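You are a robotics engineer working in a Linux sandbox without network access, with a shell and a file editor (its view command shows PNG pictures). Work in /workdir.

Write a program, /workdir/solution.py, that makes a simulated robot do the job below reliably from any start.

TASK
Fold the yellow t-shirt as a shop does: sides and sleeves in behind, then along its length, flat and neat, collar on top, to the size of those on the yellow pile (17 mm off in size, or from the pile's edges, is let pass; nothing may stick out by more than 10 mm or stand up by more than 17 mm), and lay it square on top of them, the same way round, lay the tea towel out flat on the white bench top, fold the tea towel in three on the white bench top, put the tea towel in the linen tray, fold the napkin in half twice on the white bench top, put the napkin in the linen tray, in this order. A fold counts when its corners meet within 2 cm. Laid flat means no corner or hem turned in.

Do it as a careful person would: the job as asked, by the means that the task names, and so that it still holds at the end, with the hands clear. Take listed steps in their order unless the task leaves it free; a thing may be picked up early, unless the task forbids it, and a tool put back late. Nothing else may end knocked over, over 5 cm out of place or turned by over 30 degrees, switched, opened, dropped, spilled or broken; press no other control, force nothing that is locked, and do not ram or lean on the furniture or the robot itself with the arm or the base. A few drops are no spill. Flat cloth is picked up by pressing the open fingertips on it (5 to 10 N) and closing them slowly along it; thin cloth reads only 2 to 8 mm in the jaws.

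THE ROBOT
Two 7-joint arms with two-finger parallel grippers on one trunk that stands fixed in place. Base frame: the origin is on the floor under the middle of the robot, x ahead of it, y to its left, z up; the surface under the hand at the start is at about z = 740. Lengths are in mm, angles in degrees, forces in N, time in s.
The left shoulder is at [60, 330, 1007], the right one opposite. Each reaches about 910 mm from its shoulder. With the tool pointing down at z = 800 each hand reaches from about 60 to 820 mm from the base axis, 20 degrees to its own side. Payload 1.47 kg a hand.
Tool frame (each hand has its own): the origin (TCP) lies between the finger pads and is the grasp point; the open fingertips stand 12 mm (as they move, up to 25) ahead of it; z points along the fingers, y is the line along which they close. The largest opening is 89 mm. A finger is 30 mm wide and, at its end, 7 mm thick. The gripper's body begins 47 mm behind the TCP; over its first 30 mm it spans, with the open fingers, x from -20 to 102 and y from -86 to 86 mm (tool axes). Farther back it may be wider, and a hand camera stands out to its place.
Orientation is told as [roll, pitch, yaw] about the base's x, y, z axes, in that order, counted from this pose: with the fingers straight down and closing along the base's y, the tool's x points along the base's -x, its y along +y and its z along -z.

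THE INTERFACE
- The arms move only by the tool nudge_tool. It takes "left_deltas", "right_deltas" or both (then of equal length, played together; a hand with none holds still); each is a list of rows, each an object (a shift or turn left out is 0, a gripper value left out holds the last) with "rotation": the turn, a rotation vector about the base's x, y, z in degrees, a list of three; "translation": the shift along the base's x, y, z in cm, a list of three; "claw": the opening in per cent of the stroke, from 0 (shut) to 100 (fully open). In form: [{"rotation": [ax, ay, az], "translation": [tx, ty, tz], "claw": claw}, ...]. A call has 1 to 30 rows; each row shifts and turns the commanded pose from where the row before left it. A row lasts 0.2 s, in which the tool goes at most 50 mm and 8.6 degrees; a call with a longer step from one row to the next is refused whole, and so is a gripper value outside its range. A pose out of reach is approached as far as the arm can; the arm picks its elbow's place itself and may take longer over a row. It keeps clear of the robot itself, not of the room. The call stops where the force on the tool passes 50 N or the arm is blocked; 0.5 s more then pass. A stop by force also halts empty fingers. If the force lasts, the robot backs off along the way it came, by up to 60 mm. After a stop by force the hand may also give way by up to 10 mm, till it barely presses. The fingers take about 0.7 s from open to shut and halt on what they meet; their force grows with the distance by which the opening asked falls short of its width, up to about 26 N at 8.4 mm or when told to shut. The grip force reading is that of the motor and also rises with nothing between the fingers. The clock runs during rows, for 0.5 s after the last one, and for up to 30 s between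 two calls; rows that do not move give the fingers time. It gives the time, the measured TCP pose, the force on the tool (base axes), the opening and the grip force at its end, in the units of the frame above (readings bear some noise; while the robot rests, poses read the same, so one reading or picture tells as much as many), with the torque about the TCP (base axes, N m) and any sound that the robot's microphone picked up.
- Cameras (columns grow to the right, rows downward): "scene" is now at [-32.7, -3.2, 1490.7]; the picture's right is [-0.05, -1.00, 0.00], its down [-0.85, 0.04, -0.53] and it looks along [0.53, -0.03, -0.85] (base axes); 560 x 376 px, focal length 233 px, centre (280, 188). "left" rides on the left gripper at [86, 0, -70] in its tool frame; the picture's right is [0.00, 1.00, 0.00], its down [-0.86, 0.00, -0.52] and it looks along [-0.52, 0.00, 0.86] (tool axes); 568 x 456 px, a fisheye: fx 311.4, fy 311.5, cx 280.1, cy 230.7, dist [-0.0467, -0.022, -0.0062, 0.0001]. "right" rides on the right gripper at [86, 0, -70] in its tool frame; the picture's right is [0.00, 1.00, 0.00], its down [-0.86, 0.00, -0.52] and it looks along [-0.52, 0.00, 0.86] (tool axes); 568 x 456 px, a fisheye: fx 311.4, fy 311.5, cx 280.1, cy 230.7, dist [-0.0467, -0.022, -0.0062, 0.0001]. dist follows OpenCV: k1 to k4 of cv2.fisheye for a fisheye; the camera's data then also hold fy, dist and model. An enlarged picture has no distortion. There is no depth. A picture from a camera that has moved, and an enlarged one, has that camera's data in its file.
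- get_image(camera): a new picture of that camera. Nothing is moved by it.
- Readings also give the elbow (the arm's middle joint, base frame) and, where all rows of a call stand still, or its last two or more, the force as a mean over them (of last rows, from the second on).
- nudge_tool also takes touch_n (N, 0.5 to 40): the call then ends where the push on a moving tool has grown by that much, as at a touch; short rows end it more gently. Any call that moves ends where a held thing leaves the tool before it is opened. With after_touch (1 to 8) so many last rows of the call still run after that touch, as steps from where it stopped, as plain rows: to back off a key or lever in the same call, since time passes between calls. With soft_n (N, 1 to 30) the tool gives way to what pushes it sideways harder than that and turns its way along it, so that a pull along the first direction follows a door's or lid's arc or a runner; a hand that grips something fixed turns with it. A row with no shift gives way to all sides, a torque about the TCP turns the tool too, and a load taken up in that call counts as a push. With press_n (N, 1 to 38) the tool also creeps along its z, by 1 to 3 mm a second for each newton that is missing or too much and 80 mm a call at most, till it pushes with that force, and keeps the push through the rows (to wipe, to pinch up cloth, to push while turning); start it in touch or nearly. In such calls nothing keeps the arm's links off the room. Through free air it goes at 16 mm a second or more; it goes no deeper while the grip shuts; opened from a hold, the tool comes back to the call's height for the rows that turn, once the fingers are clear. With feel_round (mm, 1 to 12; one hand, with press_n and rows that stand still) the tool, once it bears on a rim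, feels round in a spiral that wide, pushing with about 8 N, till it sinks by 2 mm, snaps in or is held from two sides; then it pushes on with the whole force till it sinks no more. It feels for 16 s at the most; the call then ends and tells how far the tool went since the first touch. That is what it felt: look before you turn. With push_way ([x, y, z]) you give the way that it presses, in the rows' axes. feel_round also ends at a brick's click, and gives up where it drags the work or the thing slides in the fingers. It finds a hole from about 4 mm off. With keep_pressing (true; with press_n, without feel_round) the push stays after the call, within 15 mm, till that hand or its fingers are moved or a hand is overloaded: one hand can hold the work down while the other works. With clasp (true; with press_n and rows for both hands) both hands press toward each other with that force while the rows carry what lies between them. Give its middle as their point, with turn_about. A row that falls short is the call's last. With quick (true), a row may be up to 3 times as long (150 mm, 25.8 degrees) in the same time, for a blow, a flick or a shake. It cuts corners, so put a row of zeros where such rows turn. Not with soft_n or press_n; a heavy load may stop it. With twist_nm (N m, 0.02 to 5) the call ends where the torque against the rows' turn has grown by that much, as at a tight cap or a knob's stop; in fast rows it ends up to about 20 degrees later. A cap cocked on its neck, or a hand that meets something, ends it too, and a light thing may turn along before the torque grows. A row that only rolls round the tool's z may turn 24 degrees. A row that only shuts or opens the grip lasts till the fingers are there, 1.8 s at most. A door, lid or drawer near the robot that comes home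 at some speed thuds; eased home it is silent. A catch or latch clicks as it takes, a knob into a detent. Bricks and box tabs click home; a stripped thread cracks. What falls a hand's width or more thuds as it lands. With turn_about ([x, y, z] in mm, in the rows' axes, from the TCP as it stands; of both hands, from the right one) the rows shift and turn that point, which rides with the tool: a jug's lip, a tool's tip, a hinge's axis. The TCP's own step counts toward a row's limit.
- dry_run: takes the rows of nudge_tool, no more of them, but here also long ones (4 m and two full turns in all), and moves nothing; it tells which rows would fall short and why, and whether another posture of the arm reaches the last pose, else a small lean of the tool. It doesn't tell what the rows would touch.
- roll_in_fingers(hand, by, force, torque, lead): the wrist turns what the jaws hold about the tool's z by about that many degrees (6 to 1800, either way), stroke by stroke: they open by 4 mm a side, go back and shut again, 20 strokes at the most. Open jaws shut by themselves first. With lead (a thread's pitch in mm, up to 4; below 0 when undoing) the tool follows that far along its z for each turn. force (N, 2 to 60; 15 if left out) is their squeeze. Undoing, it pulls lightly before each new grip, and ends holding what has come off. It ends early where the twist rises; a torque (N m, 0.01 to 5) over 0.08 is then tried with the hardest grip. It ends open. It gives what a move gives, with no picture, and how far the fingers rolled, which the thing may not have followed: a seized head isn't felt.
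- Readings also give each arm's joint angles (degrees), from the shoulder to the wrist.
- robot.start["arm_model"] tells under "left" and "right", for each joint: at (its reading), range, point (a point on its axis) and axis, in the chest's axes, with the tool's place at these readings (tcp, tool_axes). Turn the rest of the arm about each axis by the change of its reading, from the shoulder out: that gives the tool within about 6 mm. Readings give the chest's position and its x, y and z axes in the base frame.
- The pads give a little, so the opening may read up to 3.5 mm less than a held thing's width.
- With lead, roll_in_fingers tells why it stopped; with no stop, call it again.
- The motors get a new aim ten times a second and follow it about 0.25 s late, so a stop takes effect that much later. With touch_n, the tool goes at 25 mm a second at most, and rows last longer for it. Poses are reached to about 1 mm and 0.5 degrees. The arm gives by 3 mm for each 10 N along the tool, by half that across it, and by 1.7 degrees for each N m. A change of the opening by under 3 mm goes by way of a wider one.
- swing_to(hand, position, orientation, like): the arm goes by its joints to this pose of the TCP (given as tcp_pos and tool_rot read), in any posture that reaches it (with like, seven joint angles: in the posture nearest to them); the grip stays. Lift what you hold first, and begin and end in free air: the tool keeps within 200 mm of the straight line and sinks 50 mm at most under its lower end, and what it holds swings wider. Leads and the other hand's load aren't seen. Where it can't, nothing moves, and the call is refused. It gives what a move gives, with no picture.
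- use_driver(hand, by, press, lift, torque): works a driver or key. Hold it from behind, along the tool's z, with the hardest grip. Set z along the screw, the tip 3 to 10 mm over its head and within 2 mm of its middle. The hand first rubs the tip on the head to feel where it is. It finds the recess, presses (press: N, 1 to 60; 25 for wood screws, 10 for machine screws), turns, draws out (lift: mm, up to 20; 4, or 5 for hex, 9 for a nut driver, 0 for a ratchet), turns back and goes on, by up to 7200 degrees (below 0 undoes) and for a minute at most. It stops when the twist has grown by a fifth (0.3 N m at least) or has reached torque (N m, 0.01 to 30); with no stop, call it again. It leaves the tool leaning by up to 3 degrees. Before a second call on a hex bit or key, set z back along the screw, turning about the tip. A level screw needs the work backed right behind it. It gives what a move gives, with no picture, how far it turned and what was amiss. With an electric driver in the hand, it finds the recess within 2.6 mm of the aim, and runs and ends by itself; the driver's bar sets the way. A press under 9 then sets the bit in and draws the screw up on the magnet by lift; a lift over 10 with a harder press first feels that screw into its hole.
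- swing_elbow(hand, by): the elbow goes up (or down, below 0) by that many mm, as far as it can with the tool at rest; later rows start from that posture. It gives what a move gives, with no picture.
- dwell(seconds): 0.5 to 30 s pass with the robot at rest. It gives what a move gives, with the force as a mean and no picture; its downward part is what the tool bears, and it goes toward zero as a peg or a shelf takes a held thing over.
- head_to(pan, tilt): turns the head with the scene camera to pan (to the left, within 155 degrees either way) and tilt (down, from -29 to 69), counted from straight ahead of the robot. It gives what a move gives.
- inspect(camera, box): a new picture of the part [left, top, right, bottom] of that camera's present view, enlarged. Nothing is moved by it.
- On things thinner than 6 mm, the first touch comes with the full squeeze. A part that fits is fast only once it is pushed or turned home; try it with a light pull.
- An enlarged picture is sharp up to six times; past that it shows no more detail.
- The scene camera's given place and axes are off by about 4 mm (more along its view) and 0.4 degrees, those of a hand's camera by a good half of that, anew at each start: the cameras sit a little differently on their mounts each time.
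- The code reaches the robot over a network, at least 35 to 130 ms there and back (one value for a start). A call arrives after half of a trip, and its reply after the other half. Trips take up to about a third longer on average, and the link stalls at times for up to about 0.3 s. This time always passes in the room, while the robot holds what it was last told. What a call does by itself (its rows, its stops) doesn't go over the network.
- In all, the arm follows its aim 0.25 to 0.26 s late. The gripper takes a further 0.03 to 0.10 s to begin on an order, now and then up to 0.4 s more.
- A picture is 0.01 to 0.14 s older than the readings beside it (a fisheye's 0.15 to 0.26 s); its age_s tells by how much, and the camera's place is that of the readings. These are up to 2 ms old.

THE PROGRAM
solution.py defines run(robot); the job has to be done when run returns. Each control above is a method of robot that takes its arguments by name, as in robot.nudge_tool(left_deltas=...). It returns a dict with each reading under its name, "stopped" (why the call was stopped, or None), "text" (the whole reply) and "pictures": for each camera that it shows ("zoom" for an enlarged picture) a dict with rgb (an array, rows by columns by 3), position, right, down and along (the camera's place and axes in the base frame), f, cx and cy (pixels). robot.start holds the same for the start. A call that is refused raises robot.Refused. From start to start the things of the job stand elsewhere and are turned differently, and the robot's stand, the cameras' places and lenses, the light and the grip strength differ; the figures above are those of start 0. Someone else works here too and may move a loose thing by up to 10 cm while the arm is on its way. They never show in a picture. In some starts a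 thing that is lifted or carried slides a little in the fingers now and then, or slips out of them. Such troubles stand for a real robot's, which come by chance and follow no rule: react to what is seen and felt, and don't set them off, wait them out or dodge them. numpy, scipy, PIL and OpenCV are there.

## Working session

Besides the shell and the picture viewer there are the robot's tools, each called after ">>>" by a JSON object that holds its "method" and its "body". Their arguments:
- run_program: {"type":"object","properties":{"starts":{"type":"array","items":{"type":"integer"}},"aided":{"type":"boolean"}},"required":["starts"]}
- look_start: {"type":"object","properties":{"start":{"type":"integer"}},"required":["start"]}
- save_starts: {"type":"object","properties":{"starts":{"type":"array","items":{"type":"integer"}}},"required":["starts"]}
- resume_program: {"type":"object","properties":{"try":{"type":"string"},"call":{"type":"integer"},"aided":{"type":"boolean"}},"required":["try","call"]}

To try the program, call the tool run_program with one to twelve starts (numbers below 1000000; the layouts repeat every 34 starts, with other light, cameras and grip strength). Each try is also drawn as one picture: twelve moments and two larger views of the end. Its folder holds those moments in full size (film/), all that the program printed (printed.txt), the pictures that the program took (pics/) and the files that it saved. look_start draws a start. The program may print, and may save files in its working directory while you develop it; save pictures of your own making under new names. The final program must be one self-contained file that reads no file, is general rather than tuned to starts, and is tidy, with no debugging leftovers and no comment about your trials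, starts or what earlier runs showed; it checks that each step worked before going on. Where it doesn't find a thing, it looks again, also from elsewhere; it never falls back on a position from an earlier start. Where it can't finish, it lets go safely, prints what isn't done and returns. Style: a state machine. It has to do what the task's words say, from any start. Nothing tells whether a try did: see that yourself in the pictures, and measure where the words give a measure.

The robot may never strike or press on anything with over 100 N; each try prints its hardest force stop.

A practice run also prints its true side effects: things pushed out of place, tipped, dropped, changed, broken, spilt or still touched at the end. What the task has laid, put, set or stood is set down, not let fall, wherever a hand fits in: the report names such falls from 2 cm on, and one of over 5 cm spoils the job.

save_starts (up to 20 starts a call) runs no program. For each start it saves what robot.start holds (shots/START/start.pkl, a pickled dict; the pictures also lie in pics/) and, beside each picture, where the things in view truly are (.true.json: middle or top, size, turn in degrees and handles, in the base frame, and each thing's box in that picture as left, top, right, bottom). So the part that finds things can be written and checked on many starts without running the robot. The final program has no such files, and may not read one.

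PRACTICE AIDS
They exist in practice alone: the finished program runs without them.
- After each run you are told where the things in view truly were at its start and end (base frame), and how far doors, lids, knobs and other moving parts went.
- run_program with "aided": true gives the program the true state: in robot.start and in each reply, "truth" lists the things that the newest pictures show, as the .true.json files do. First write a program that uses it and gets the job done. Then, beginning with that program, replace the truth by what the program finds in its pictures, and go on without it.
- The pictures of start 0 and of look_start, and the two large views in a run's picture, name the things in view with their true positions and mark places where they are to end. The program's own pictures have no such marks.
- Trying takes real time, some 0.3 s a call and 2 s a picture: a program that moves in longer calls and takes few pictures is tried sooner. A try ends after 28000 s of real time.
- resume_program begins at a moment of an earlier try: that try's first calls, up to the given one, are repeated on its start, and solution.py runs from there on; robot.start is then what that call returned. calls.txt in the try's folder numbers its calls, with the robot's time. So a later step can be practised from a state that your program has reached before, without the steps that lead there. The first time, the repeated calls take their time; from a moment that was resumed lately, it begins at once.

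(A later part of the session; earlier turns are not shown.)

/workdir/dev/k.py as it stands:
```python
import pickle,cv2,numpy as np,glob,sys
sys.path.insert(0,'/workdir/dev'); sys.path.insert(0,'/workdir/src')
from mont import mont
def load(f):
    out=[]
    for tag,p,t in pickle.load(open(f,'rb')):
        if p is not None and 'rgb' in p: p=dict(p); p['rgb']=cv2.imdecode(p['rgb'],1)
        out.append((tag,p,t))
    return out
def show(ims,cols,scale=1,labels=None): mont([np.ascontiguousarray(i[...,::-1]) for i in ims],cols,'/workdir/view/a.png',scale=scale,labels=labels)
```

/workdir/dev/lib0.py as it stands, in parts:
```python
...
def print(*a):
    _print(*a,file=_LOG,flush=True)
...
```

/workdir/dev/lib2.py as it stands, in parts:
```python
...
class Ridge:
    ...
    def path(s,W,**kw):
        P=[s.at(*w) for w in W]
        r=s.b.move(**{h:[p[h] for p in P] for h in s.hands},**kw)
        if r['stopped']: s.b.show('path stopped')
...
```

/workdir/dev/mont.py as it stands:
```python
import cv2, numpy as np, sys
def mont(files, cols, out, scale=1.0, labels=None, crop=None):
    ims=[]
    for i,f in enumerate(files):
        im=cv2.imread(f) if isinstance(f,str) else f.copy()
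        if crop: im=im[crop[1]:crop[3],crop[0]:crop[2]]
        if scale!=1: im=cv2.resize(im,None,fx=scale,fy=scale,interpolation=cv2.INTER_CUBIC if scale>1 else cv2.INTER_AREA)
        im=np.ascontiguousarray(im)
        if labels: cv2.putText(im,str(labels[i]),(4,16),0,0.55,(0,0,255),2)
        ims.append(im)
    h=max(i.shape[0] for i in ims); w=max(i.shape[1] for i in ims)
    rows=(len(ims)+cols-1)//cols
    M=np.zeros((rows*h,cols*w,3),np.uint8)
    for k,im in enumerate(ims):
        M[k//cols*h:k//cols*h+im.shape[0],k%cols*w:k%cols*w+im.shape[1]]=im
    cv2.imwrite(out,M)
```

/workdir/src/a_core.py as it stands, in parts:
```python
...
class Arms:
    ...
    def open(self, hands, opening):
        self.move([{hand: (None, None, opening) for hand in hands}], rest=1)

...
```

```bash
cd /workdir; cat dev/w.py; grep -n "def dumpshirt" -A22 dev/e3.py; cat dev/mock.py | head -80; ls runs | tail -5; ls runs/033 | head
```

```text
import sys; sys.path.insert(0,'/workdir/dev')
from k import *
# usage: w.py dir cols scale tags [starts]
d,cols,scale,tags=sys.argv[1],int(sys.argv[2]),float(sys.argv[3]),sys.argv[4].split(',')
import os,re
fs=sorted(glob.glob(f'/workdir/keep/{d}/*.pkl'),key=lambda f:int(os.path.basename(f)[:-4]))
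if len(sys.argv)>5: fs=[f'/workdir/keep/{d}/{s}.pkl' for s in sys.argv[5:]]
ims=[];labs=[]
for f in fs:
    K=load(f)
    for t in tags:
        m=[(tag,p) for tag,p,_ in K if p is not None and re.fullmatch(t,tag)]
        if m:
            im=m[-1][1]['rgb']; h,w=im.shape[:2]; s=min(480/w,400/h); im=cv2.resize(im,None,fx=s,fy=s,interpolation=cv2.INTER_AREA)
            c=np.zeros((400,480,3),np.uint8); c[:im.shape[0],:im.shape[1]]=im[:400,:480]
        else: c=np.zeros((400,480,3),np.uint8)
        ims.append(c); labs.append(os.path.basename(f)[:-4]+' '+(m[-1][0] if m else t))
show(ims,cols,scale,labs)
1:def dumpshirt(arms):
2-    arms.call('head_to',pan=0,tilt=58); arms.call('get_image',camera='scene')
3-    s=truth('yellow t-shirt')[0]; c=s['centre']; front=s['own_corners'][0][0]-30
4-    arms.stow(['right'])
5-    pinch(arms,{'left':(np.array([c[0]+20,c[1]]),0,0)},40,thickness=3)
6-    arms.move([{'left':([c[0],c[1],1100],)},{'left':([780,c[1]+130,1080],orient(0,40))},{'left':([900,c[1]+160,850],)}],speed=240); arms.open(['left'],60)
7-    arms.move([{'left':([640,400,1000],orient(0))}],speed=240)
8-    return front
9-def rel(c,b):
10-    l=b.local(c)-[-b.long/2,-b.wide/2]; return I(l)
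11-def job(arms):
12-    eyes=Eyes(arms); front=dumpshirt(arms); x=max(front+160,400)
13-    TAG[0]='nap'; arms.stow(); eyes.take(); c,_=nap(arms,False); b=napbox(c); s=out_of_reach(b)
14-    if s>15: slide_napkin(arms,b,s+5); c,_=nap(arms); b=napbox(c); log(' slid',s,sides(c))
15-    if not fold_in_half(arms,b,np.array([x,40.])): return log(' half failed')
16-    def see(tag,h):
17-        TAG[0]=tag; o=eyes.find('napkin','pink',h); c,top=nap(arms,False); return o,c,top
18-    o,c,top=see('half',2); b=o.sides(o.box()); b=b.moved(b.middle+b.local(c)[:,0].mean()*unit(b.direction)+(c.mean(0)[1]-b.at(0,-b.wide/2)[1]-2)*unit(90))
19-    log(' half',b,I(b.local(c)),'top',top)
20-    if not fold_in_quarters(arms,b): return log(' quarter failed')
21-    o,c,top=see('quart',4); b=o.sides(o.box()); log(' quart',b,'SPREAD',spread(c),rel(c,b),'top',top)
22-    ok=carry_napkin(arms,b,Box(b.middle+[120,0],0,210,350),0)
23-    o,c,top=see('tray',4); b=o.sides(o.box()); log(' tray',b,'SPREAD',spread(c),rel(c,b),'top',top)
# kinematic stand-in for the robot: checks row limits, reach, J7 and the hands' distance
import numpy as np
from scipy.spatial.transform import Rotation as R
class Mock:
    class Refused(Exception): pass
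    def __init__(s,G,width=7):
        s.G=G; s.width=width; s.clock=0; s.warned=set()
        s.p={h:np.array([470.,500*G['SIDE'][h],1030]) for h in G['HANDS']}; s.R={h:G['orient'](0) for h in s.p}; s.w={h:89. for h in s.p}; s.start=s.rd()
    def rd(s):
        r=dict(clock=s.clock,stopped=None,text='')
        for h in s.p: r[h+'_tcp_pos']=s.p[h].tolist(); r[h+'_tool_rot']=s.G['roll_pitch_yaw'](s.R[h]).tolist(); r[h+'_gripper_width']=s.w[h]; r[h+'_ft_force']=[0,0,0]
        return r
    def warn(s,*a):
        import inspect
        k=(a[0],[f.function for f in inspect.stack() if f.function not in('warn','chk','nudge_tool','swing_to','call','play','move','carry','sweep','shift','swing')][0])
        if k not in s.warned: s.warned.add(k); print('   !',k[1],*a)
    def chk(s):
        for h in s.p:
            d=s.G['wrist_distance'](h,s.p[h],s.R[h])
            if d>645: s.warn('reach',h,s.p[h].round(),round(d))
            wr=s.G['bearing'](s.p[h]-s.R[h][:,2]*150-s.G['SHOULDER'][h]); j=(s.G['SIDE'][h]*(s.G['roll_pitch_yaw'](s.R[h])[2]-wr))%360-180
            if abs(j)>160: s.warn('j7',h,s.p[h].round(),round(j))
            if np.linalg.norm((s.p[h]-s.R[h][:,2]*200-s.G['SHOULDER'][h])[:2])<230: s.warn('near',h,s.p[h].round())
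    def swing_to(s,hand,position,orientation,like=None):
        s.p[hand]=np.array(position); s.R[hand]=R.from_euler('xyz',orientation,degrees=True).as_matrix()@s.G['orient'](180); s.clock+=2.5; s.chk(); return s.rd()
    def nudge_tool(s,**k):
        rows={h:k[h+'_deltas'] for h in s.p if h+'_deltas' in k}; n={len(v) for v in rows.values()}; assert len(n)==1 and 1<=min(n)<=30
        for i in range(min(n)):
            for h,v in rows.items():
                t=np.array(v[i].get('translation',[0,0,0]))*10.; a=np.array(v[i].get('rotation',[0,0,0]),float)
                assert np.linalg.norm(t)<=50.01 and np.linalg.norm(a)<=8.6,(t,a)
                s.p[h]=s.p[h]+t; s.R[h]=R.from_rotvec(a,degrees=True).as_matrix()@s.R[h]
                if 'claw' in v[i]: s.w[h]=max(v[i]['claw']*.89,s.width if v[i]['claw']==0 else 0)
            s.clock+=.2; s.chk()
        s.clock+=.5; return s.rd()
    def head_to(s,**k): return s.rd()
    def dwell(s,**k): return s.rd()
033_start3
033_start4
033_start5
033_start7
033_start9ls: cannot access 'runs/033': No such file or directory
```

```bash
cd /workdir; for d in $(ls -d runs/028_start* | sort -t t -k3 -n); do grep -h -e '^L ' -e ' three ' -e ' tray ' -e ' lane' $d/log.txt | head -4 | sed -e 's/, /,/g' | cut -c1-170; grep -h pinch $d/log.txt | awk '{printf "(%s %s)",$3,$4}'; echo; done; grep -h STOP runs/03*/log.txt | sed -e 's/\[[0-9]*\/[0-9]*\] //' | cut -c1-150 | sed -e 's/[0-9]\+/N/g' | sort | uniq -c | sort -rn | head -20; ls runs/033_start3
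```

```text
L 0 
 lane 88 home (601,702) -5.2deg 209x349
 three (419,114) -2.5deg 154x295 slid 6 DCBA [[-57,-146],[-67,148],[72,144],[65,-140]] top 28
 tray True DCBA [[-80,-144],[-77,150],[80,140],[84,-142]] top 26 0.37
(r6.7 )(r2.2 )(l6.0 )(l2.5 )(l2.3 r2.4)(l6.9 r3.4)(l1.8 r1.6)(l2.8 )(l2.0 )
L 2 edge_drop=2.5 quarter_at=28 crease_drop=0 half_op=60
 lane 61 home (709,581) -7.2deg 207x345
 three (440,59) -1.7deg 149x297 slid -6 DCBA [[-62,-147],[-69,147],[34,151],[60,-129]] top 25
 tray True DCBA [[-81,-144],[-69,152],[47,154],[75,-126]] top 27 0.34
(r5.1 )(r2.8 )(l4.1 )(l2.0 )(l2.4 r2.4)(l4.1 r7.6)(l0.1 r0.0)(l1.4 r1.4)(l2.6 )(l1.8 )
L 3 edge_drop=5 quarter_at=45 quarter_drag=110 crease_in=4 crease_op=36
 lane 60 home (747,478) -5.7deg 210x351
 three (432,53) 1.2deg 147x298 slid 3 DCBA [[-73,-141],[-69,151],[72,141],[67,-137]] top 16
 tray True DCBA [[-68,-151],[-68,146],[70,146],[90,-133]] top 26 0.36
(r4.2 )(r3.0 )(l3.8 )(l3.6 )(l2.3 r2.5)(l7.7 r8.0)(l0.0 r0.1)(l0.1 r1.7)(l1.5 )(l1.7 )(l1.4 )
L 5 edge_drop=7 quarter_at=55 quarter_tilt=-14 half_op=50
 lane 66 home (641,495) 5.4deg 209x349
 three (436,68) 0.1deg 148x297 slid 2 DCBA [[-70,-137],[-67,155],[71,143],[67,-138]] top 15
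 tray True DCBA [[-204,15],[-65,170],[96,75],[92,-194]] top 47 0.54
(r4.8 )(r3.0 )(l2.7 )(l2.0 )(l2.4 r2.4)(l6.3 r2.8)(l0.1 r0.0)(l0.0 r0.0)(l1.6 r1.4)(l2.2 )(l2.5 )
L 8 edge_in=12 edge_op=48 quarter_at=35 quarter_op=48 crease_in=16 crease_op=56
 lane 60 home (695,551) 14.2deg 206x343
 three (431,56) 0.5deg 154x294 slid 5 DCBA [[-55,-148],[-68,144],[68,144],[65,-133]] top 26
 tray True DCBA [[-60,-149],[-67,143],[77,146],[83,-139]] top 25 0.35
(r5.2 )(r3.1 )(l4.5 )(l2.2 )(l2.3 r2.4)(l6.3 r7.3)(l0.0 r0.0)(Halted('stopped in)
L 10 edge_in=12 edge_op=48 edge_drop=5 quarter_at=28 quarter_tilt=0 quarter_drag=40 half_op=60
 lane 60 home (678,526) 68.9deg 211x350
 three (422,59) 1.0deg 152x295 slid 3 DCBA [[-61,-147],[-69,145],[72,145],[63,-136]] top 29
 tray False DCBA [[-35,-168],[-182,-49],[-105,67],[92,-124]] top 60 0.29
(r4.1 )(r2.0 )(l3.8 )(l2.0 )(l2.5 r2.5)(l6.8 r6.2)(l0.2 r0.0)(l0.0 r0.0)(l0.0 r2.0)
L 11 edge_tilt=-12 quarter_at=45 quarter_tilt=-14 quarter_op=78 crease_drop=4
 lane 60 home (569,647) 81.7deg 210x349
 three (442,63) -2.9deg 150x296 slid -6 DCBA [[-61,-151],[-72,143],[32,152],[61,-125]] top 26
 tray True DCBA [[-45,-164],[-79,131],[44,149],[80,-116]] top 34 0.34
(r5.2 )(r3.5 )(l5.5 )(l1.9 )(l2.4 r2.6)(l4.3 r5.5)(l0.2 r0.0)(l0.1 r0.7)(l0.0 )
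L 12 edge_tilt=-12 edge_drop=5 quarter_at=20 quarter_drag=110 napkin_tilt=22 half_op=60
 lane 60 home (732,634) 85.2deg 208x346
 three (419,70) -1.2deg 146x296 slid 1 DCBA [[-70,-139],[-69,152],[70,144],[67,-139]] top 15
 tray True DCBA [[-91,-136],[-76,156],[80,149],[93,-129]] top 25 0.4
(r5.0 )(r3.1 )(l4.5 )(l2.1 )(l2.7 r2.6)(l8.4 r14.0)(l0.1 r0.0)(l1.0 r2.1)
L 15 edge_in=28 edge_op=80 quarter_at=55 quarter_op=78 crease_drag=80
 lane 60 home (646,594) 92.2deg 209x347
 three (417,84) -2.7deg 146x295 slid 3 DCBA [[-71,-139],[-68,151],[75,145],[67,-140]] top 13
 tray True DCBA [[-62,-141],[-68,153],[69,145],[89,-143]] top 29 0.36
(r5.1 )(r3.4 )(l5.1 )(l1.9 )(l2.6 r2.4)(l14.3 r12.6)(l0.0 r1.1)(Halted('stopped in)
L 17 edge_in=10 edge_op=64 quarter_at=35 quarter_roll=25 napkin_tilt=8 crease_roll=10
 lane 60 home (673,611) -45.8deg 209x347
 three (421,60) 0.3deg 146x295 slid 2 DCBA [[-72,-138],[-69,152],[72,146],[69,-139]] top 12
 tray True DCBA [[-65,-143],[-64,150],[84,147],[84,-139]] top 20 0.35
(r4.1 )(r2.1 )(l5.9 )(l1.7 )(l2.5 r2.4)(l9.9 r12.3)(l0.1 r0.0)(l0.2 r0.1)(l0.0 r0.3)
L 26 edge_in=6 edge_op=36 quarter_at=40 quarter_tilt=25 half_op=50 napkin_tilt=22 crease_roll=45
 lane 60 home (778,599) -59.1deg 211x352
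 three (445,64) -3.7deg 149x300 slid -7 DCBA [[-64,-149],[-69,144],[34,151],[62,-125]] top 23
 tray True DCBA [[-45,-146],[-40,143],[-125,31],[88,-129]] top 44 0.39
(r4.6 )(r2.9 )(l2.7 )(l1.9 )(l2.3 r2.5)(l2.5 r6.6)(l0.0 r0.0)(l2.0 r1.0)
L 29 edge_in=28 edge_op=80 edge_drop=5 edge_pace=9 quarter_at=40 quarter_op=48 quarter_tilt=-14 crease_in=0 crease_op=40
 lane 60 home (776,618) 14.6deg 209x349
(r4.9 )(r2.3 )(l4.4 )(l0.1 r0.1)(l0.0 r0.1)(l0.1 r0.1)
      3   STOP tN nudge_tool stopped in row N (right hand): the held thing left the tool; the commanded pose is now the measured one
      3   STOP  nudge_tool stopped in row N (right hand): the held thing left the tool; the commanded pose is now the measured one
      1   STOP slid swing_to stopped (right hand): the force on the tool passed its limit at N N (the readings are from after the stop); the commanded pose i
      1   STOP slid nudge_tool stopped in row N (left hand): the held thing left the tool; the commanded pose is now the measured one
      1   STOP nap nudge_tool stopped in row N (left hand): the held thing left the tool; the commanded pose is now the measured one
      1   STOP brink nudge_tool stopped in row N (right hand): the held thing left the tool; the commanded pose is now the measured one
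calls.txt
film
film.png
keep.pkl
log.txt
pics
printed.txt
solution.py
```

View /workdir/start0/pics/000_scene.png

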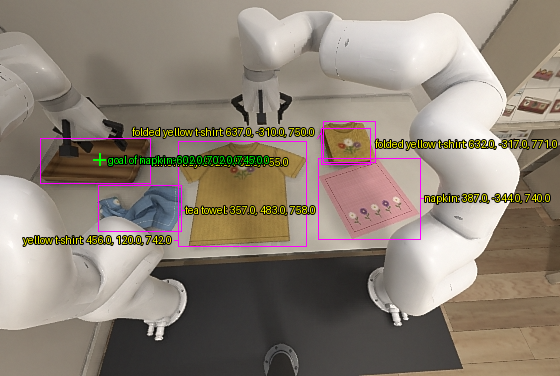

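```bash
cd /workdir; for s in 0 2 3 8 11 26; do grep -h -e ' flat ' runs/028_start$s/log.txt | sed -e 's/, /,/g' | cut -c1-170; done; python3 dev/w.py r28 4 0.8 'flat:sz,three:sz' 2 11 26 3 8 10
```

```text
 flat (568,108) -2.8deg 441x290 [-1,7,3,6] sides [294,437,283,439] top 11 0.99
  SHORT [170/811] flat far as the arm can: row 3 (row 3: joint 1,5 at its end (1 is at the shoulder); short by 23.0 mm and 5.0 degrees) right_tcp_pos: [320.7,-5.3,863.9] 
  SHORT [170/812] flat far as the arm can: row 1 (row 1: joint 1,5 at its end (1 is at the shoulder); short by 21.0 mm and 1.0 degrees) right_tcp_pos: [322.0,-4.2,895.0] 
 flat (576,59) 0.1deg 434x286 [-4,9,6,12] sides [291,429,275,431] top 15 0.96
  SHORT [166/816] flat far as the arm can: row 2 (row 2: joint 1,5 at its end (1 is at the shoulder); short by 11.0 mm and 1.0 degrees) right_tcp_pos: [340.9,-64.0,925.2]
 flat (581,57) 0.9deg 440x290 [-2,8,7,10] sides [292,431,276,433] top 14 0.98
 flat (577,58) 0.9deg 437x289 [-2,6,6,12] sides [294,431,277,436] top 13 0.99
 flat (581,63) -0.3deg 439x289 [0,5,7,11] sides [292,434,277,434] top 12 0.98
  SHORT [167/740] flat far as the arm can: row 2 (row 2: joint 1,5 at its end (1 is at the shoulder); short by 18.0 mm and 0.0 degrees) right_tcp_pos: [339.9,-57.0,923.2]
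 flat (583,62) -0.9deg 441x291 [1,8,10,12] sides [291,430,277,434] top 12 0.99Traceback (most recent call last):
  File "/workdir/dev/w.py", line 10, in <module>
    K=load(f)
  File "/workdir/dev/k.py", line 6, in load
    for tag,p,t in pickle.load(open(f,'rb')):
                               ~~~~^^^^^^^^
FileNotFoundError: [Errno 2] No such file or directory: '/workdir/keep/r28/8.pkl'
```

View /workdir/view/a.png

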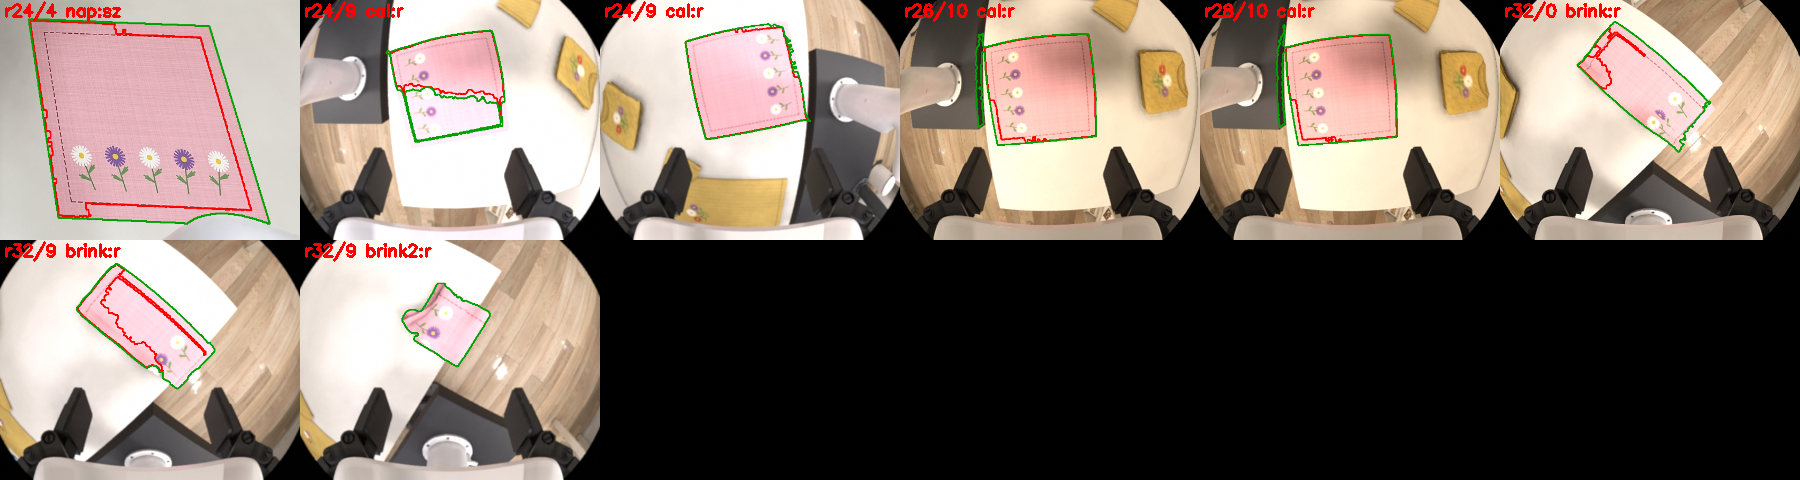

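```bash
cd /workdir; python3 dev/w.py r28 4 0.8 'flat:sz,three:sz' 2 11 26 3 0 10; grep -h SHORT runs/028_start*/log.txt | cut -c1-200 | head -20
```

```text
  SHORT [170/811] flat far as the arm can: row 3 (row 3: joint 1, 5 at its end (1 is at the shoulder); short by 23.0 mm and 5.0 degrees) right_tcp_pos: [320.7, -5.3, 863.9] right_tool_rot: [-15.1, -0.
  SHORT [170/812] flat far as the arm can: row 1 (row 1: joint 1, 5 at its end (1 is at the shoulder); short by 21.0 mm and 1.0 degrees) right_tcp_pos: [322.0, -4.2, 895.0] right_tool_rot: [-15.1, -0.
  SHORT [169/741] flat far as the arm can: row 2 (row 2: joint 1, 5 at its end (1 is at the shoulder); short by 31.0 mm and 1.0 degrees) right_tcp_pos: [329.3, -62.8, 924.0] right_tool_rot: [-15.3, -0
  SHORT [167/740] flat far as the arm can: row 2 (row 2: joint 1, 5 at its end (1 is at the shoulder); short by 18.0 mm and 0.0 degrees) right_tcp_pos: [339.9, -57.0, 923.2] right_tool_rot: [-15.0, 0.
  SHORT [334/1247] slid ached as far as the arm can: row 1 (row 1: the arm would meet the robot's body; short by 26.0 mm and 0.0 degrees) right_tcp_pos: [500.2, 89.4, 797.1] right_tool_rot: [50.2, 14.
  SHORT [335/1249] slid ached as far as the arm can: row 1 (row 1: the arm would meet the robot's body; short by 47.0 mm and 0.0 degrees) right_tcp_pos: [500.3, 53.5, 827.2] right_tool_rot: [50.2, 14.
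  SHORT [162/749] flat far as the arm can: row 2 (row 2: joint 1, 5 at its end (1 is at the shoulder); short by 31.0 mm and 0.0 degrees) right_tcp_pos: [329.3, -61.8, 923.6] right_tool_rot: [-15.3, -0
  SHORT [166/816] flat far as the arm can: row 2 (row 2: joint 1, 5 at its end (1 is at the shoulder); short by 11.0 mm and 1.0 degrees) right_tcp_pos: [340.9, -64.0, 925.2] right_tool_rot: [-14.9, -0
  SHORT [300/1166] slid ached as far as the arm can: row 1 (row 1: the arm would meet the robot's body; short by 28.0 mm and 0.0 degrees) right_tcp_pos: [502.3, 95.4, 795.3] right_tool_rot: [50.4, 14.
  SHORT [301/1173] slid ached as far as the arm can: row 1 (row 1: the arm would meet the robot's body; short by 46.0 mm and 0.0 degrees) right_tcp_pos: [501.9, 61.2, 823.2] right_tool_rot: [50.4, 14.
```

View /workdir/view/a.png

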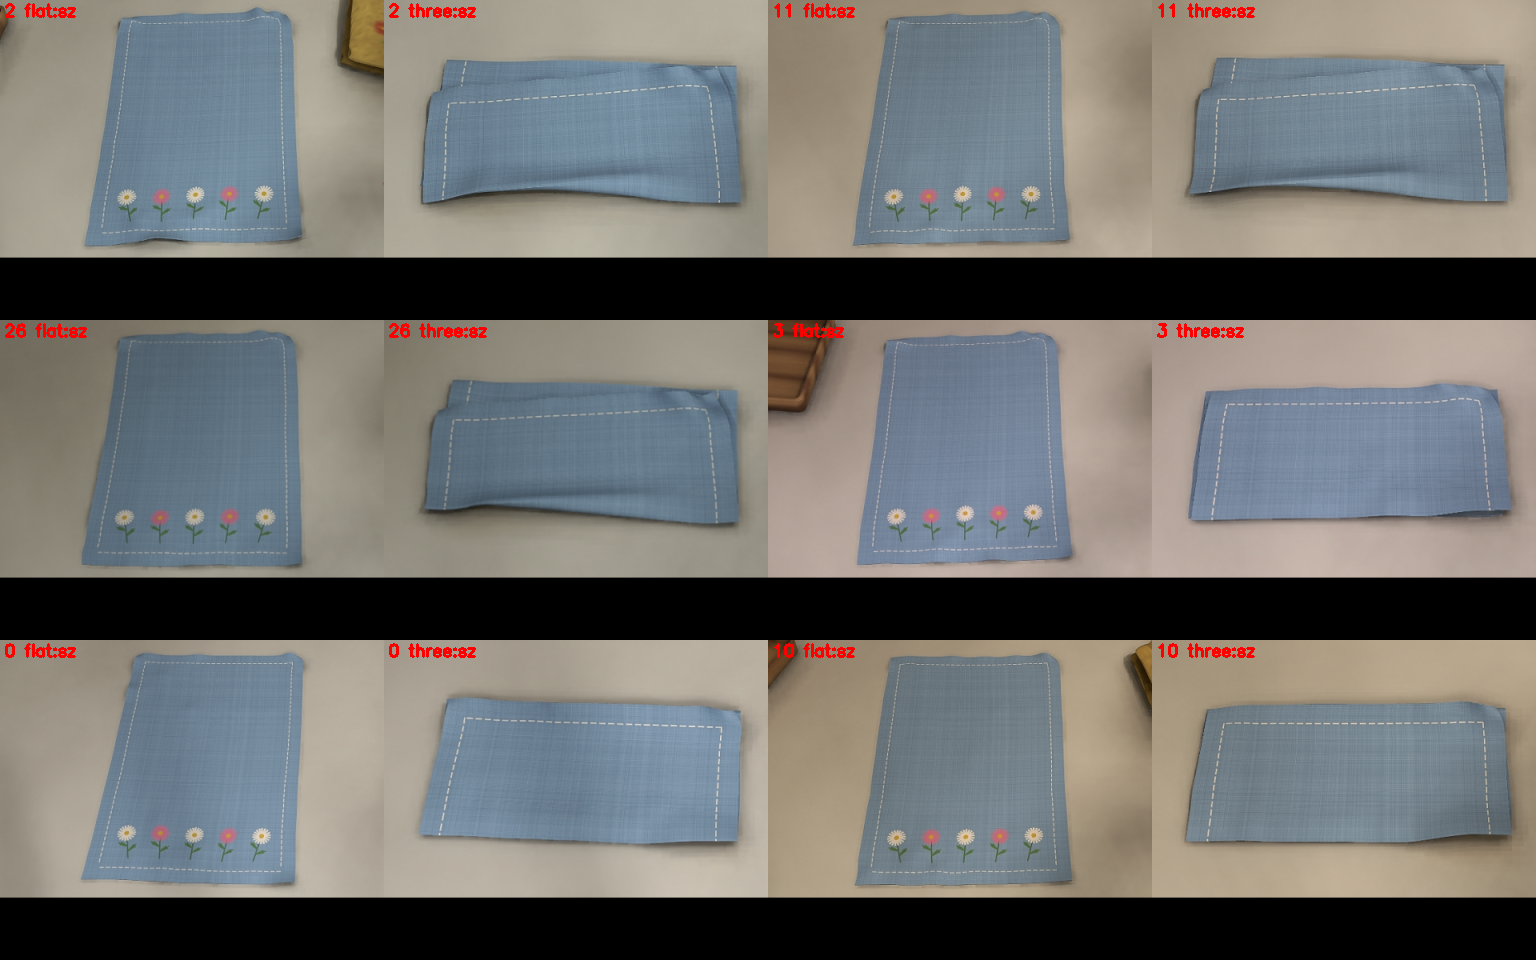

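```bash
cd /workdir; for r in 025 026 027; do echo == $r; grep -h "^THIRD" runs/${r}_start0/solution.py | tr '\n' ';' | cut -c1-300; echo; for d in $(ls -d runs/${r}_start* | sort -t t -k3 -n); do a=$(grep -h '^L ' $d/log.txt | tr ' ' '\n' | grep -i -e third -e '^[0-9]' | tr '\n' ' '); b=$(grep -h ' three ' $d/log.txt | grep DCBA | head -1| sed -e 's/, /,/g' | cut -c1-140); [ -n "$b" ] && echo "$a $b"; done; done; grep -l "fold_in_three" runs/*_start0/solution.py runs/*_start2/solution.py | tr '\n' ' '
```

```text
== 025
THIRD_AT = 285.0            # from the towel's near end to the ridge that is laid on that end;THIRD_INSET = 24.0;THIRD_OPENING = 60.0;THIRD_LIFT = 60.0;THIRD_ROLL = 30.0;THIRD_SPEED = 120.0;

0   three [175/660] (444,134) 83.6deg 296x179 DCBA [[-140,87],[151,88],[144,-92],[-143,-91]] top 9
2 third_lift=35   three [186/700] (442,82) 89.9deg 295x196 DCBA [[-141,117],[147,96],[147,-76],[-132,-95]] top 20
3 third_lift=105 third_inset=16   three [174/655] (462,54) 92.0deg 303x144 DCBA [[-152,47],[135,64],[144,-71],[-139,-58]] top 31
5 third_inset=40   three [178/670] (447,69) 90.7deg 296x180 DCBA [[-140,88],[152,88],[145,-90],[-137,-85]] top 12
8 third_lift=35 third_inset=16   three [183/679] (422,65) 85.4deg 288x193 DCBA [[-147,93],[140,104],[133,-109],[-144,-84]] top 35
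10 third_roll=50   three [170/686] (475,74) 69.1deg 296x179 DCBA [[-142,87],[151,86],[145,-92],[-134,-85]] top 12
11 third_speed=60   three [175/669] (456,78) 90.2deg 295x179 DCBA [[-140,93],[146,90],[145,-88],[-137,-85]] top 12
12 third_lift=35 third_inset=40 third_op=50   three [177/666] (439,65) 86.3deg 294x161 DCBA [[-137,107],[144,58],[154,-63],[-122,-85]] top 27
17 third_lift=22 third_roll=15   three [170/679] (357,73) 87.3deg 291x360 DCBA [[-140,182],[148,181],[149,-182],[-130,-174]] top 12
26 third_lift=80 third_inset=50   three [179/744] (439,91) 87.2deg 290x176 DCBA [[-142,84],[146,87],[133,-92],[-116,-90]] top 25
29 third_lift=45 third_speed=200   three [172/665] (449,75) 92.2deg 297x180 DCBA [[-139,87],[152,88],[151,-91],[-136,-88]] top 13
== 026
THIRD_AT = 298.0            # from the towel's near end to the ridge that is laid on that end;THIRD_INSET = 22.0;THIRD_OPENING = 60.0;THIRD_LIFT, THIRD_LATE, THIRD_END = 60.0, 75.0, -18.0;THIRD_ROLL = 30.0;

0   three (401,96) -0.9deg 148x297 slid 3 DCBA [[-72,-143],[-67,150],[75,148],[73,-139]] top 15
2 third_late=60 third_end=-5   three (415,73) -7.0deg 152x300 slid 5 DCBA [[-52,-152],[-67,140],[28,156],[63,-119]] top 24
3 third_late=95   three (444,69) -0.2deg 147x297 slid 0 DCBA [[-76,-138],[-69,149],[71,141],[65,-136]] top 15
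5 third_lift=75 third_late=85   three (411,60) 0.4deg 159x297 slid 9 DCBA [[-41,-143],[-42,151],[75,130],[-63,-103]] top 36
8 third_end=-8   three (407,36) 3.3deg 144x297 slid 10 DCBA [[-70,-143],[-69,146],[56,150],[69,-133]] top 18
10 third_lift=50 third_late=85 third_roll=15   three (463,87) -0.0deg 147x297 slid 0 DCBA [[-72,-140],[-70,151],[70,144],[70,-138]] top 14
11 third_late=110   three (411,71) -2.7deg 161x293 slid 36 DCBA [[-43,-144],[-46,147],[60,146],[58,-137]] top 17
12 third_end=0 third_inset=18   three (403,55) -2.9deg 150x303 slid 12 DCBA [[-43,-155],[-72,131],[-30,168],[-29,-111]] top 32
15 third_late=60 third_end=-18   three (420,80) -0.5deg 147x306 slid -5 DCBA [[-73,-132],[-65,157],[67,134],[37,-149]] top 23
17 third_op=50 third_end=-12   three (400,66) 0.9deg 146x294 slid 7 DCBA [[-69,-139],[-67,150],[73,144],[67,-139]] top 14
26 third_lift=75 third_late=75 third_end=-8   three (439,62) -4.2deg 144x300 slid 1 DCBA [[-69,-147],[-69,147],[31,154],[67,-127]] top 20
29 third_late=90 third_end=-10 third_roll=0   three (425,96) -1.3deg 153x296 slid 6 DCBA [[-55,-151],[-61,146],[77,139],[62,-135]] top 26
== 027
THIRD_AT = 298.0            # from the towel's near end to the ridge that is laid on that end;THIRD_INSET = 22.0;THIRD_OPENING = 60.0;THIRD_LIFT, THIRD_LATE, THIRD_END = 60.0, 75.0, -18.0;THIRD_ROLL = 30.0;

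runs/025_start0/solution.py runs/026_start0/solution.py runs/027_start0/solution.py runs/028_start0/solution.py runs/029_start0/solution.py runs/030_start0/solution.py runs/032_start0/solution.py runs/033_start0/solution.py runs/025_start2/solution.py runs/026_start2/solution.py runs/027_start2/solution.py runs/028_start2/solution.py runs/029_start2/solution.py runs/030_start2/solution.py runs/031_start2/solution.py runs/032_start2/solution.py runs/033_start2/solution.py 
```

```bash
cd /workdir; grep -h -A18 "^def fold_in_three" runs/025_start0/solution.py; grep -h -A8 "    def release" runs/025_start0/solution.py;  grep -h -A12 "^def fold_in_three" runs/026_start0/solution.py; for s in 2 26 11 3; do grep -h pinch runs/026_start$s/log.txt | awk '{printf "(%s %s)",$3,$4}'; echo; done; cat runs/028_start2/calls.txt | sed -n 60,100p | cut -c1-150
```

```text
def fold_in_three(arms, box):
    """Pinches up the line at two thirds and lays it on the near end, so that the thirds lie in a Z."""
    toward, end = box.direction + 180, box.at(-box.long / 2)
    middle, grip = box.at(THIRD_AT - box.long / 2), box.wide / 2 - THIRD_INSET
    ridge = Ridge(arms, left=(-grip, -90, 0), right=(grip, 90, 0))
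    held = ridge.pinch(middle, toward, THIRD_OPENING, help_up=25)
    if held:
        drawn = THIRD_OPENING / 2 - 4
        ridge.sweep(end, toward, [(20 - THIRD_AT, min(50, THIRD_LIFT)), (-150, THIRD_LIFT), (-80, THIRD_LIFT * 0.7, THIRD_ROLL / 2),
                                  (-drawn, 6, THIRD_ROLL)], speed=THIRD_SPEED)
        ridge.release(end - unit(toward) * drawn, toward, 5, THIRD_ROLL)
    else:
        ridge.sweep(middle, toward, [(0, 4)])
        ridge.release(middle, toward, 4, 0, ahead=0)
    withdraw(arms)
    return held


def find_tray(eyes, height=TRAY_RIM):
    def release(self, end, direction, height, roll, opening=24.0, ahead=25.0):
        poses = self.poses(end, direction, height, roll, opening)
        self.arms.move([{hand: (*goal, opening) for hand, goal in poses.items()}], rest=2)
        self.sweep(end, direction, [(ahead, height + 20, roll, opening), (1.3 * ahead, height + 90, roll / 2, opening)], speed=180)


# ---------------------------------------------------------------- the t-shirt

PILE_HEIGHT = 42.0
def fold_in_three(arms, box):
    """Pinches up the line at two thirds and lays it on the near end, so that the thirds lie in a Z."""
    toward, end = box.direction + 180, box.at(-box.long / 2)
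    middle, grip = box.at(THIRD_AT - box.long / 2), box.wide / 2 - THIRD_INSET
    ridge = Ridge(arms, left=(-grip, -90, 0), right=(grip, 90, 0))
    held = ridge.pinch(middle, toward, THIRD_OPENING, help_up=25)
    if held:
        ridge.sweep(end, toward, [(20 - THIRD_AT, 50), (-170, THIRD_LIFT), (-70, THIRD_LATE, THIRD_ROLL / 2),
                                  (THIRD_END - 12, THIRD_LATE / 2, THIRD_ROLL), (THIRD_END, 6, THIRD_ROLL)], speed=130)
        ridge.release(end + unit(toward) * THIRD_END, toward, 5, THIRD_ROLL)
    else:
        ridge.sweep(middle, toward, [(0, 4)])
        ridge.release(middle, toward, 4, 0, ahead=0)
(r3.8 )(r2.8 )(l2.5 )(l4.1 )(l2.6 r2.5)(l2.1 r3.1)(l1.6 r0.0)(r1.8 )
(r3.9 )(r3.7 )(l2.4 )(l2.6 )(l2.4 r2.3)(l4.9 r5.6)(l0.1 r1.6)(l1.5 )(l2.3 )(l2.5 )
(r4.8 )(r3.2 )(l5.9 )(l4.9 )(l2.6 r2.2)(l0.4 r4.8)(l8.7 )(l1.4 r1.7)(l1.4 )(l2.6 )(l2.5 )
(r4.0 )(r3.0 )(l4.0 )(l2.3 )(l2.4 r1.9)(l8.8 r2.5)(l0.0 r0.0)(l0.0 r0.0)(l0.0 r0.0)
60 117.0 s nudge_tool
61 121.0 s nudge_tool
62 122.1 s nudge_tool
63 127.6 s nudge_tool
64 129.1 s nudge_tool
65 130.7 s nudge_tool
66 132.7 s swing_to
67 134.7 s swing_to
68 134.8 s get_image
69 134.9 s inspect
70 138.2 s swing_to
71 141.7 s swing_to
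72 142.8 s nudge_tool
73 144.4 s nudge_tool
74 153.6 s nudge_tool
75 155.8 s nudge_tool
76 161.8 s nudge_tool
77 163.0 s nudge_tool
78 164.7 s nudge_tool
79 165.8 s nudge_tool
80 170.4 s swing_to
81 175.3 s swing_to
82 175.4 s get_image
83 175.5 s inspect
84 177.9 s swing_to
85 179.5 s nudge_tool
86 181.3 s nudge_tool
87 182.5 s nudge_tool
88 188.7 s nudge_tool
89 189.9 s nudge_tool
90 191.8 s nudge_tool
91 195.7 s swing_to
92 197.3 s nudge_tool
93 197.4 s get_image
94 200.2 s swing_to
95 203.8 s swing_to
96 205.0 s nudge_tool
97 206.6 s nudge_tool
98 212.5 s nudge_tool
99 218.5 s nudge_tool
100 220.3 s nudge_tool
```

```bash
cd /workdir; cat dev/k.py; ls keep; cat > dev/t10.py <<'E'
import sys,os; sys.path.insert(0,'/workdir/dev')
import pickle,glob,numpy as np
for r in ('r24','r26','r28'):
  for f in sorted(glob.glob(f'keep/{r}/*.pkl')):
    last={}; out=[]
    for tag,p,tr in pickle.load(open(f,'rb')):
        if p is None or not tr: continue
        seen={}
        for t in tr:
            if 'centre' in t: seen.setdefault(t['name'],[]).append(np.array(t['centre']))
        for n,cs in seen.items():
            c=max(cs,key=lambda c:c[2])
            if n in last and np.linalg.norm(c[:2]-last[n][:2])>12: out.append(f"{n.split()[-1] if 'folded' not in n else 'pile'}@{tag.split(':')[0]}")
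            last[n]=c
    print(f[5:-4],' '.join(out))
E
python3 dev/t10.py | cut -c1-260
```

```text
import pickle,cv2,numpy as np,glob,sys
sys.path.insert(0,'/workdir/dev'); sys.path.insert(0,'/workdir/src')
from mont import mont
def load(f):
    out=[]
    for tag,p,t in pickle.load(open(f,'rb')):
        if p is not None and 'rgb' in p: p=dict(p); p['rgb']=cv2.imdecode(p['rgb'],1)
        out.append((tag,p,t))
    return out
def show(ims,cols,scale=1,labels=None): mont([np.ascontiguousarray(i[...,::-1]) for i in ims],cols,'/workdir/view/a.png',scale=scale,labels=labels)
014_start62
014_start63
017_start12
017_start28
017_start7
r18
r19
r21
r23
r24
r25
r26
r28
r29
r30
r31
r32
r33
s20
src_r29
src_r31
r24/0 t-shirt@one t-shirt@two napkin@park pile@park t-shirt@laid t-shirt@ret napkin@ret pile@ret
r24/1 t-shirt@one t-shirt@two pile@park t-shirt@laid t-shirt@ret pile@ret t-shirt@ret pile@ret t-shirt@ret pile@ret
r24/11 t-shirt@one pile@park pile@park t-shirt@laid t-shirt@ret pile@ret t-shirt@ret pile@ret
r24/12 t-shirt@one t-shirt@two pile@park pile@park t-shirt@laid t-shirt@ret pile@ret t-shirt@ret pile@ret
r24/2 t-shirt@one t-shirt@two pile@park pile@park t-shirt@laid t-shirt@ret pile@ret t-shirt@ret pile@ret
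r24/3 t-shirt@one t-shirt@two pile@park t-shirt@laid t-shirt@ret pile@ret
r24/31 t-shirt@one t-shirt@two pile@park t-shirt@laid t-shirt@ret pile@ret t-shirt@ret pile@ret t-shirt@ret pile@ret
r24/4 t-shirt@one t-shirt@two pile@park t-shirt@laid t-shirt@ret pile@ret t-shirt@ret pile@ret t-shirt@ret pile@ret
r24/5 t-shirt@one t-shirt@two pile@park t-shirt@laid t-shirt@ret pile@ret t-shirt@ret pile@ret
r24/6 t-shirt@one t-shirt@two pile@park t-shirt@laid t-shirt@ret pile@ret t-shirt@ret pile@ret
r24/7 t-shirt@one t-shirt@two pile@park pile@park t-shirt@laid t-shirt@ret pile@ret
r24/9 t-shirt@one t-shirt@two pile@park pile@park t-shirt@laid t-shirt@ret pile@ret t-shirt@ret pile@ret
r26/0 t-shirt@tray towel@tri towel@flat towel@three tray@fetch towel@tray1 napkin@slid napkin@half napkin@quart napkin@tray2
r26/10 t-shirt@tray towel@tri towel@flat towel@three tray@fetch towel@tray1 napkin@slid towel@back tray@back
r26/11 t-shirt@tray towel@tri towel@flat towel@three tray@fetch towel@tray1 napkin@slid napkin@half napkin@quart napkin@tray2
r26/12 t-shirt@tray towel@tri towel@flat towel@three tray@fetch towel@tray1 napkin@slid towel@half napkin@half napkin@quart towel@back tray@back
r26/15 t-shirt@tray towel@tri towel@flat towel@three tray@fetch towel@tray1 napkin@slid napkin@half napkin@quart napkin@tray2 towel@back napkin@back tray@back
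r26/2 t-shirt@tray towel@tri towel@flat towel@three tray@fetch towel@tray1 napkin@slid napkin@back
r26/26 t-shirt@tray towel@tri towel@flat towel@three tray@fetch towel@tray1 napkin@slid napkin@half napkin@quart napkin@tray2 towel@back napkin@back tray@back
r26/29 t-shirt@tray towel@tri towel@flat towel@three tray@fetch towel@tray1 napkin@slid napkin@half napkin@quart napkin@tray2
r26/3 t-shirt@tray towel@tri towel@flat towel@three tray@fetch towel@tray1 napkin@slid
r26/5 t-shirt@tray towel@tri towel@flat towel@three tray@fetch towel@tray1 napkin@slid napkin@half napkin@quart napkin@tray2 towel@back napkin@back tray@back
r26/8 t-shirt@tray towel@tri towel@flat towel@three tray@fetch towel@tray1 napkin@slid towel@back tray@back
r28/0 t-shirt@tray towel@tri towel@flat towel@three tray@fetch towel@tray1 napkin@slid napkin@half napkin@quart napkin@tray2 towel@back napkin@back tray@back
r28/10 t-shirt@tray towel@tri towel@flat towel@three tray@fetch towel@tray1 napkin@slid
r28/11 t-shirt@tray towel@tri towel@flat towel@three tray@fetch towel@tray1 napkin@slid towel@back tray@back
r28/12 t-shirt@tray towel@tri towel@flat towel@three tray@fetch towel@tray1 napkin@slid napkin@back towel@back tray@back
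r28/17 t-shirt@tray towel@tri towel@flat towel@three tray@fetch towel@tray1 napkin@slid towel@back tray@back
r28/2 t-shirt@tray towel@tri towel@flat towel@three tray@fetch towel@tray1 napkin@slid napkin@half napkin@quart napkin@tray2 towel@back napkin@back tray@back
r28/26 t-shirt@tray towel@tri towel@flat towel@three tray@fetch towel@tray1 napkin@slid napkin@back
r28/29 t-shirt@tray towel@nap towel@slid napkin@slid
r28/3 t-shirt@tray towel@tri towel@flat towel@three tray@fetch towel@tray1 napkin@slid napkin@half napkin@quart napkin@tray2 towel@back napkin@back tray@back
r28/5 t-shirt@tray towel@tri towel@flat towel@three tray@fetch towel@tray1 napkin@slid napkin@half napkin@quart napkin@tray2
```

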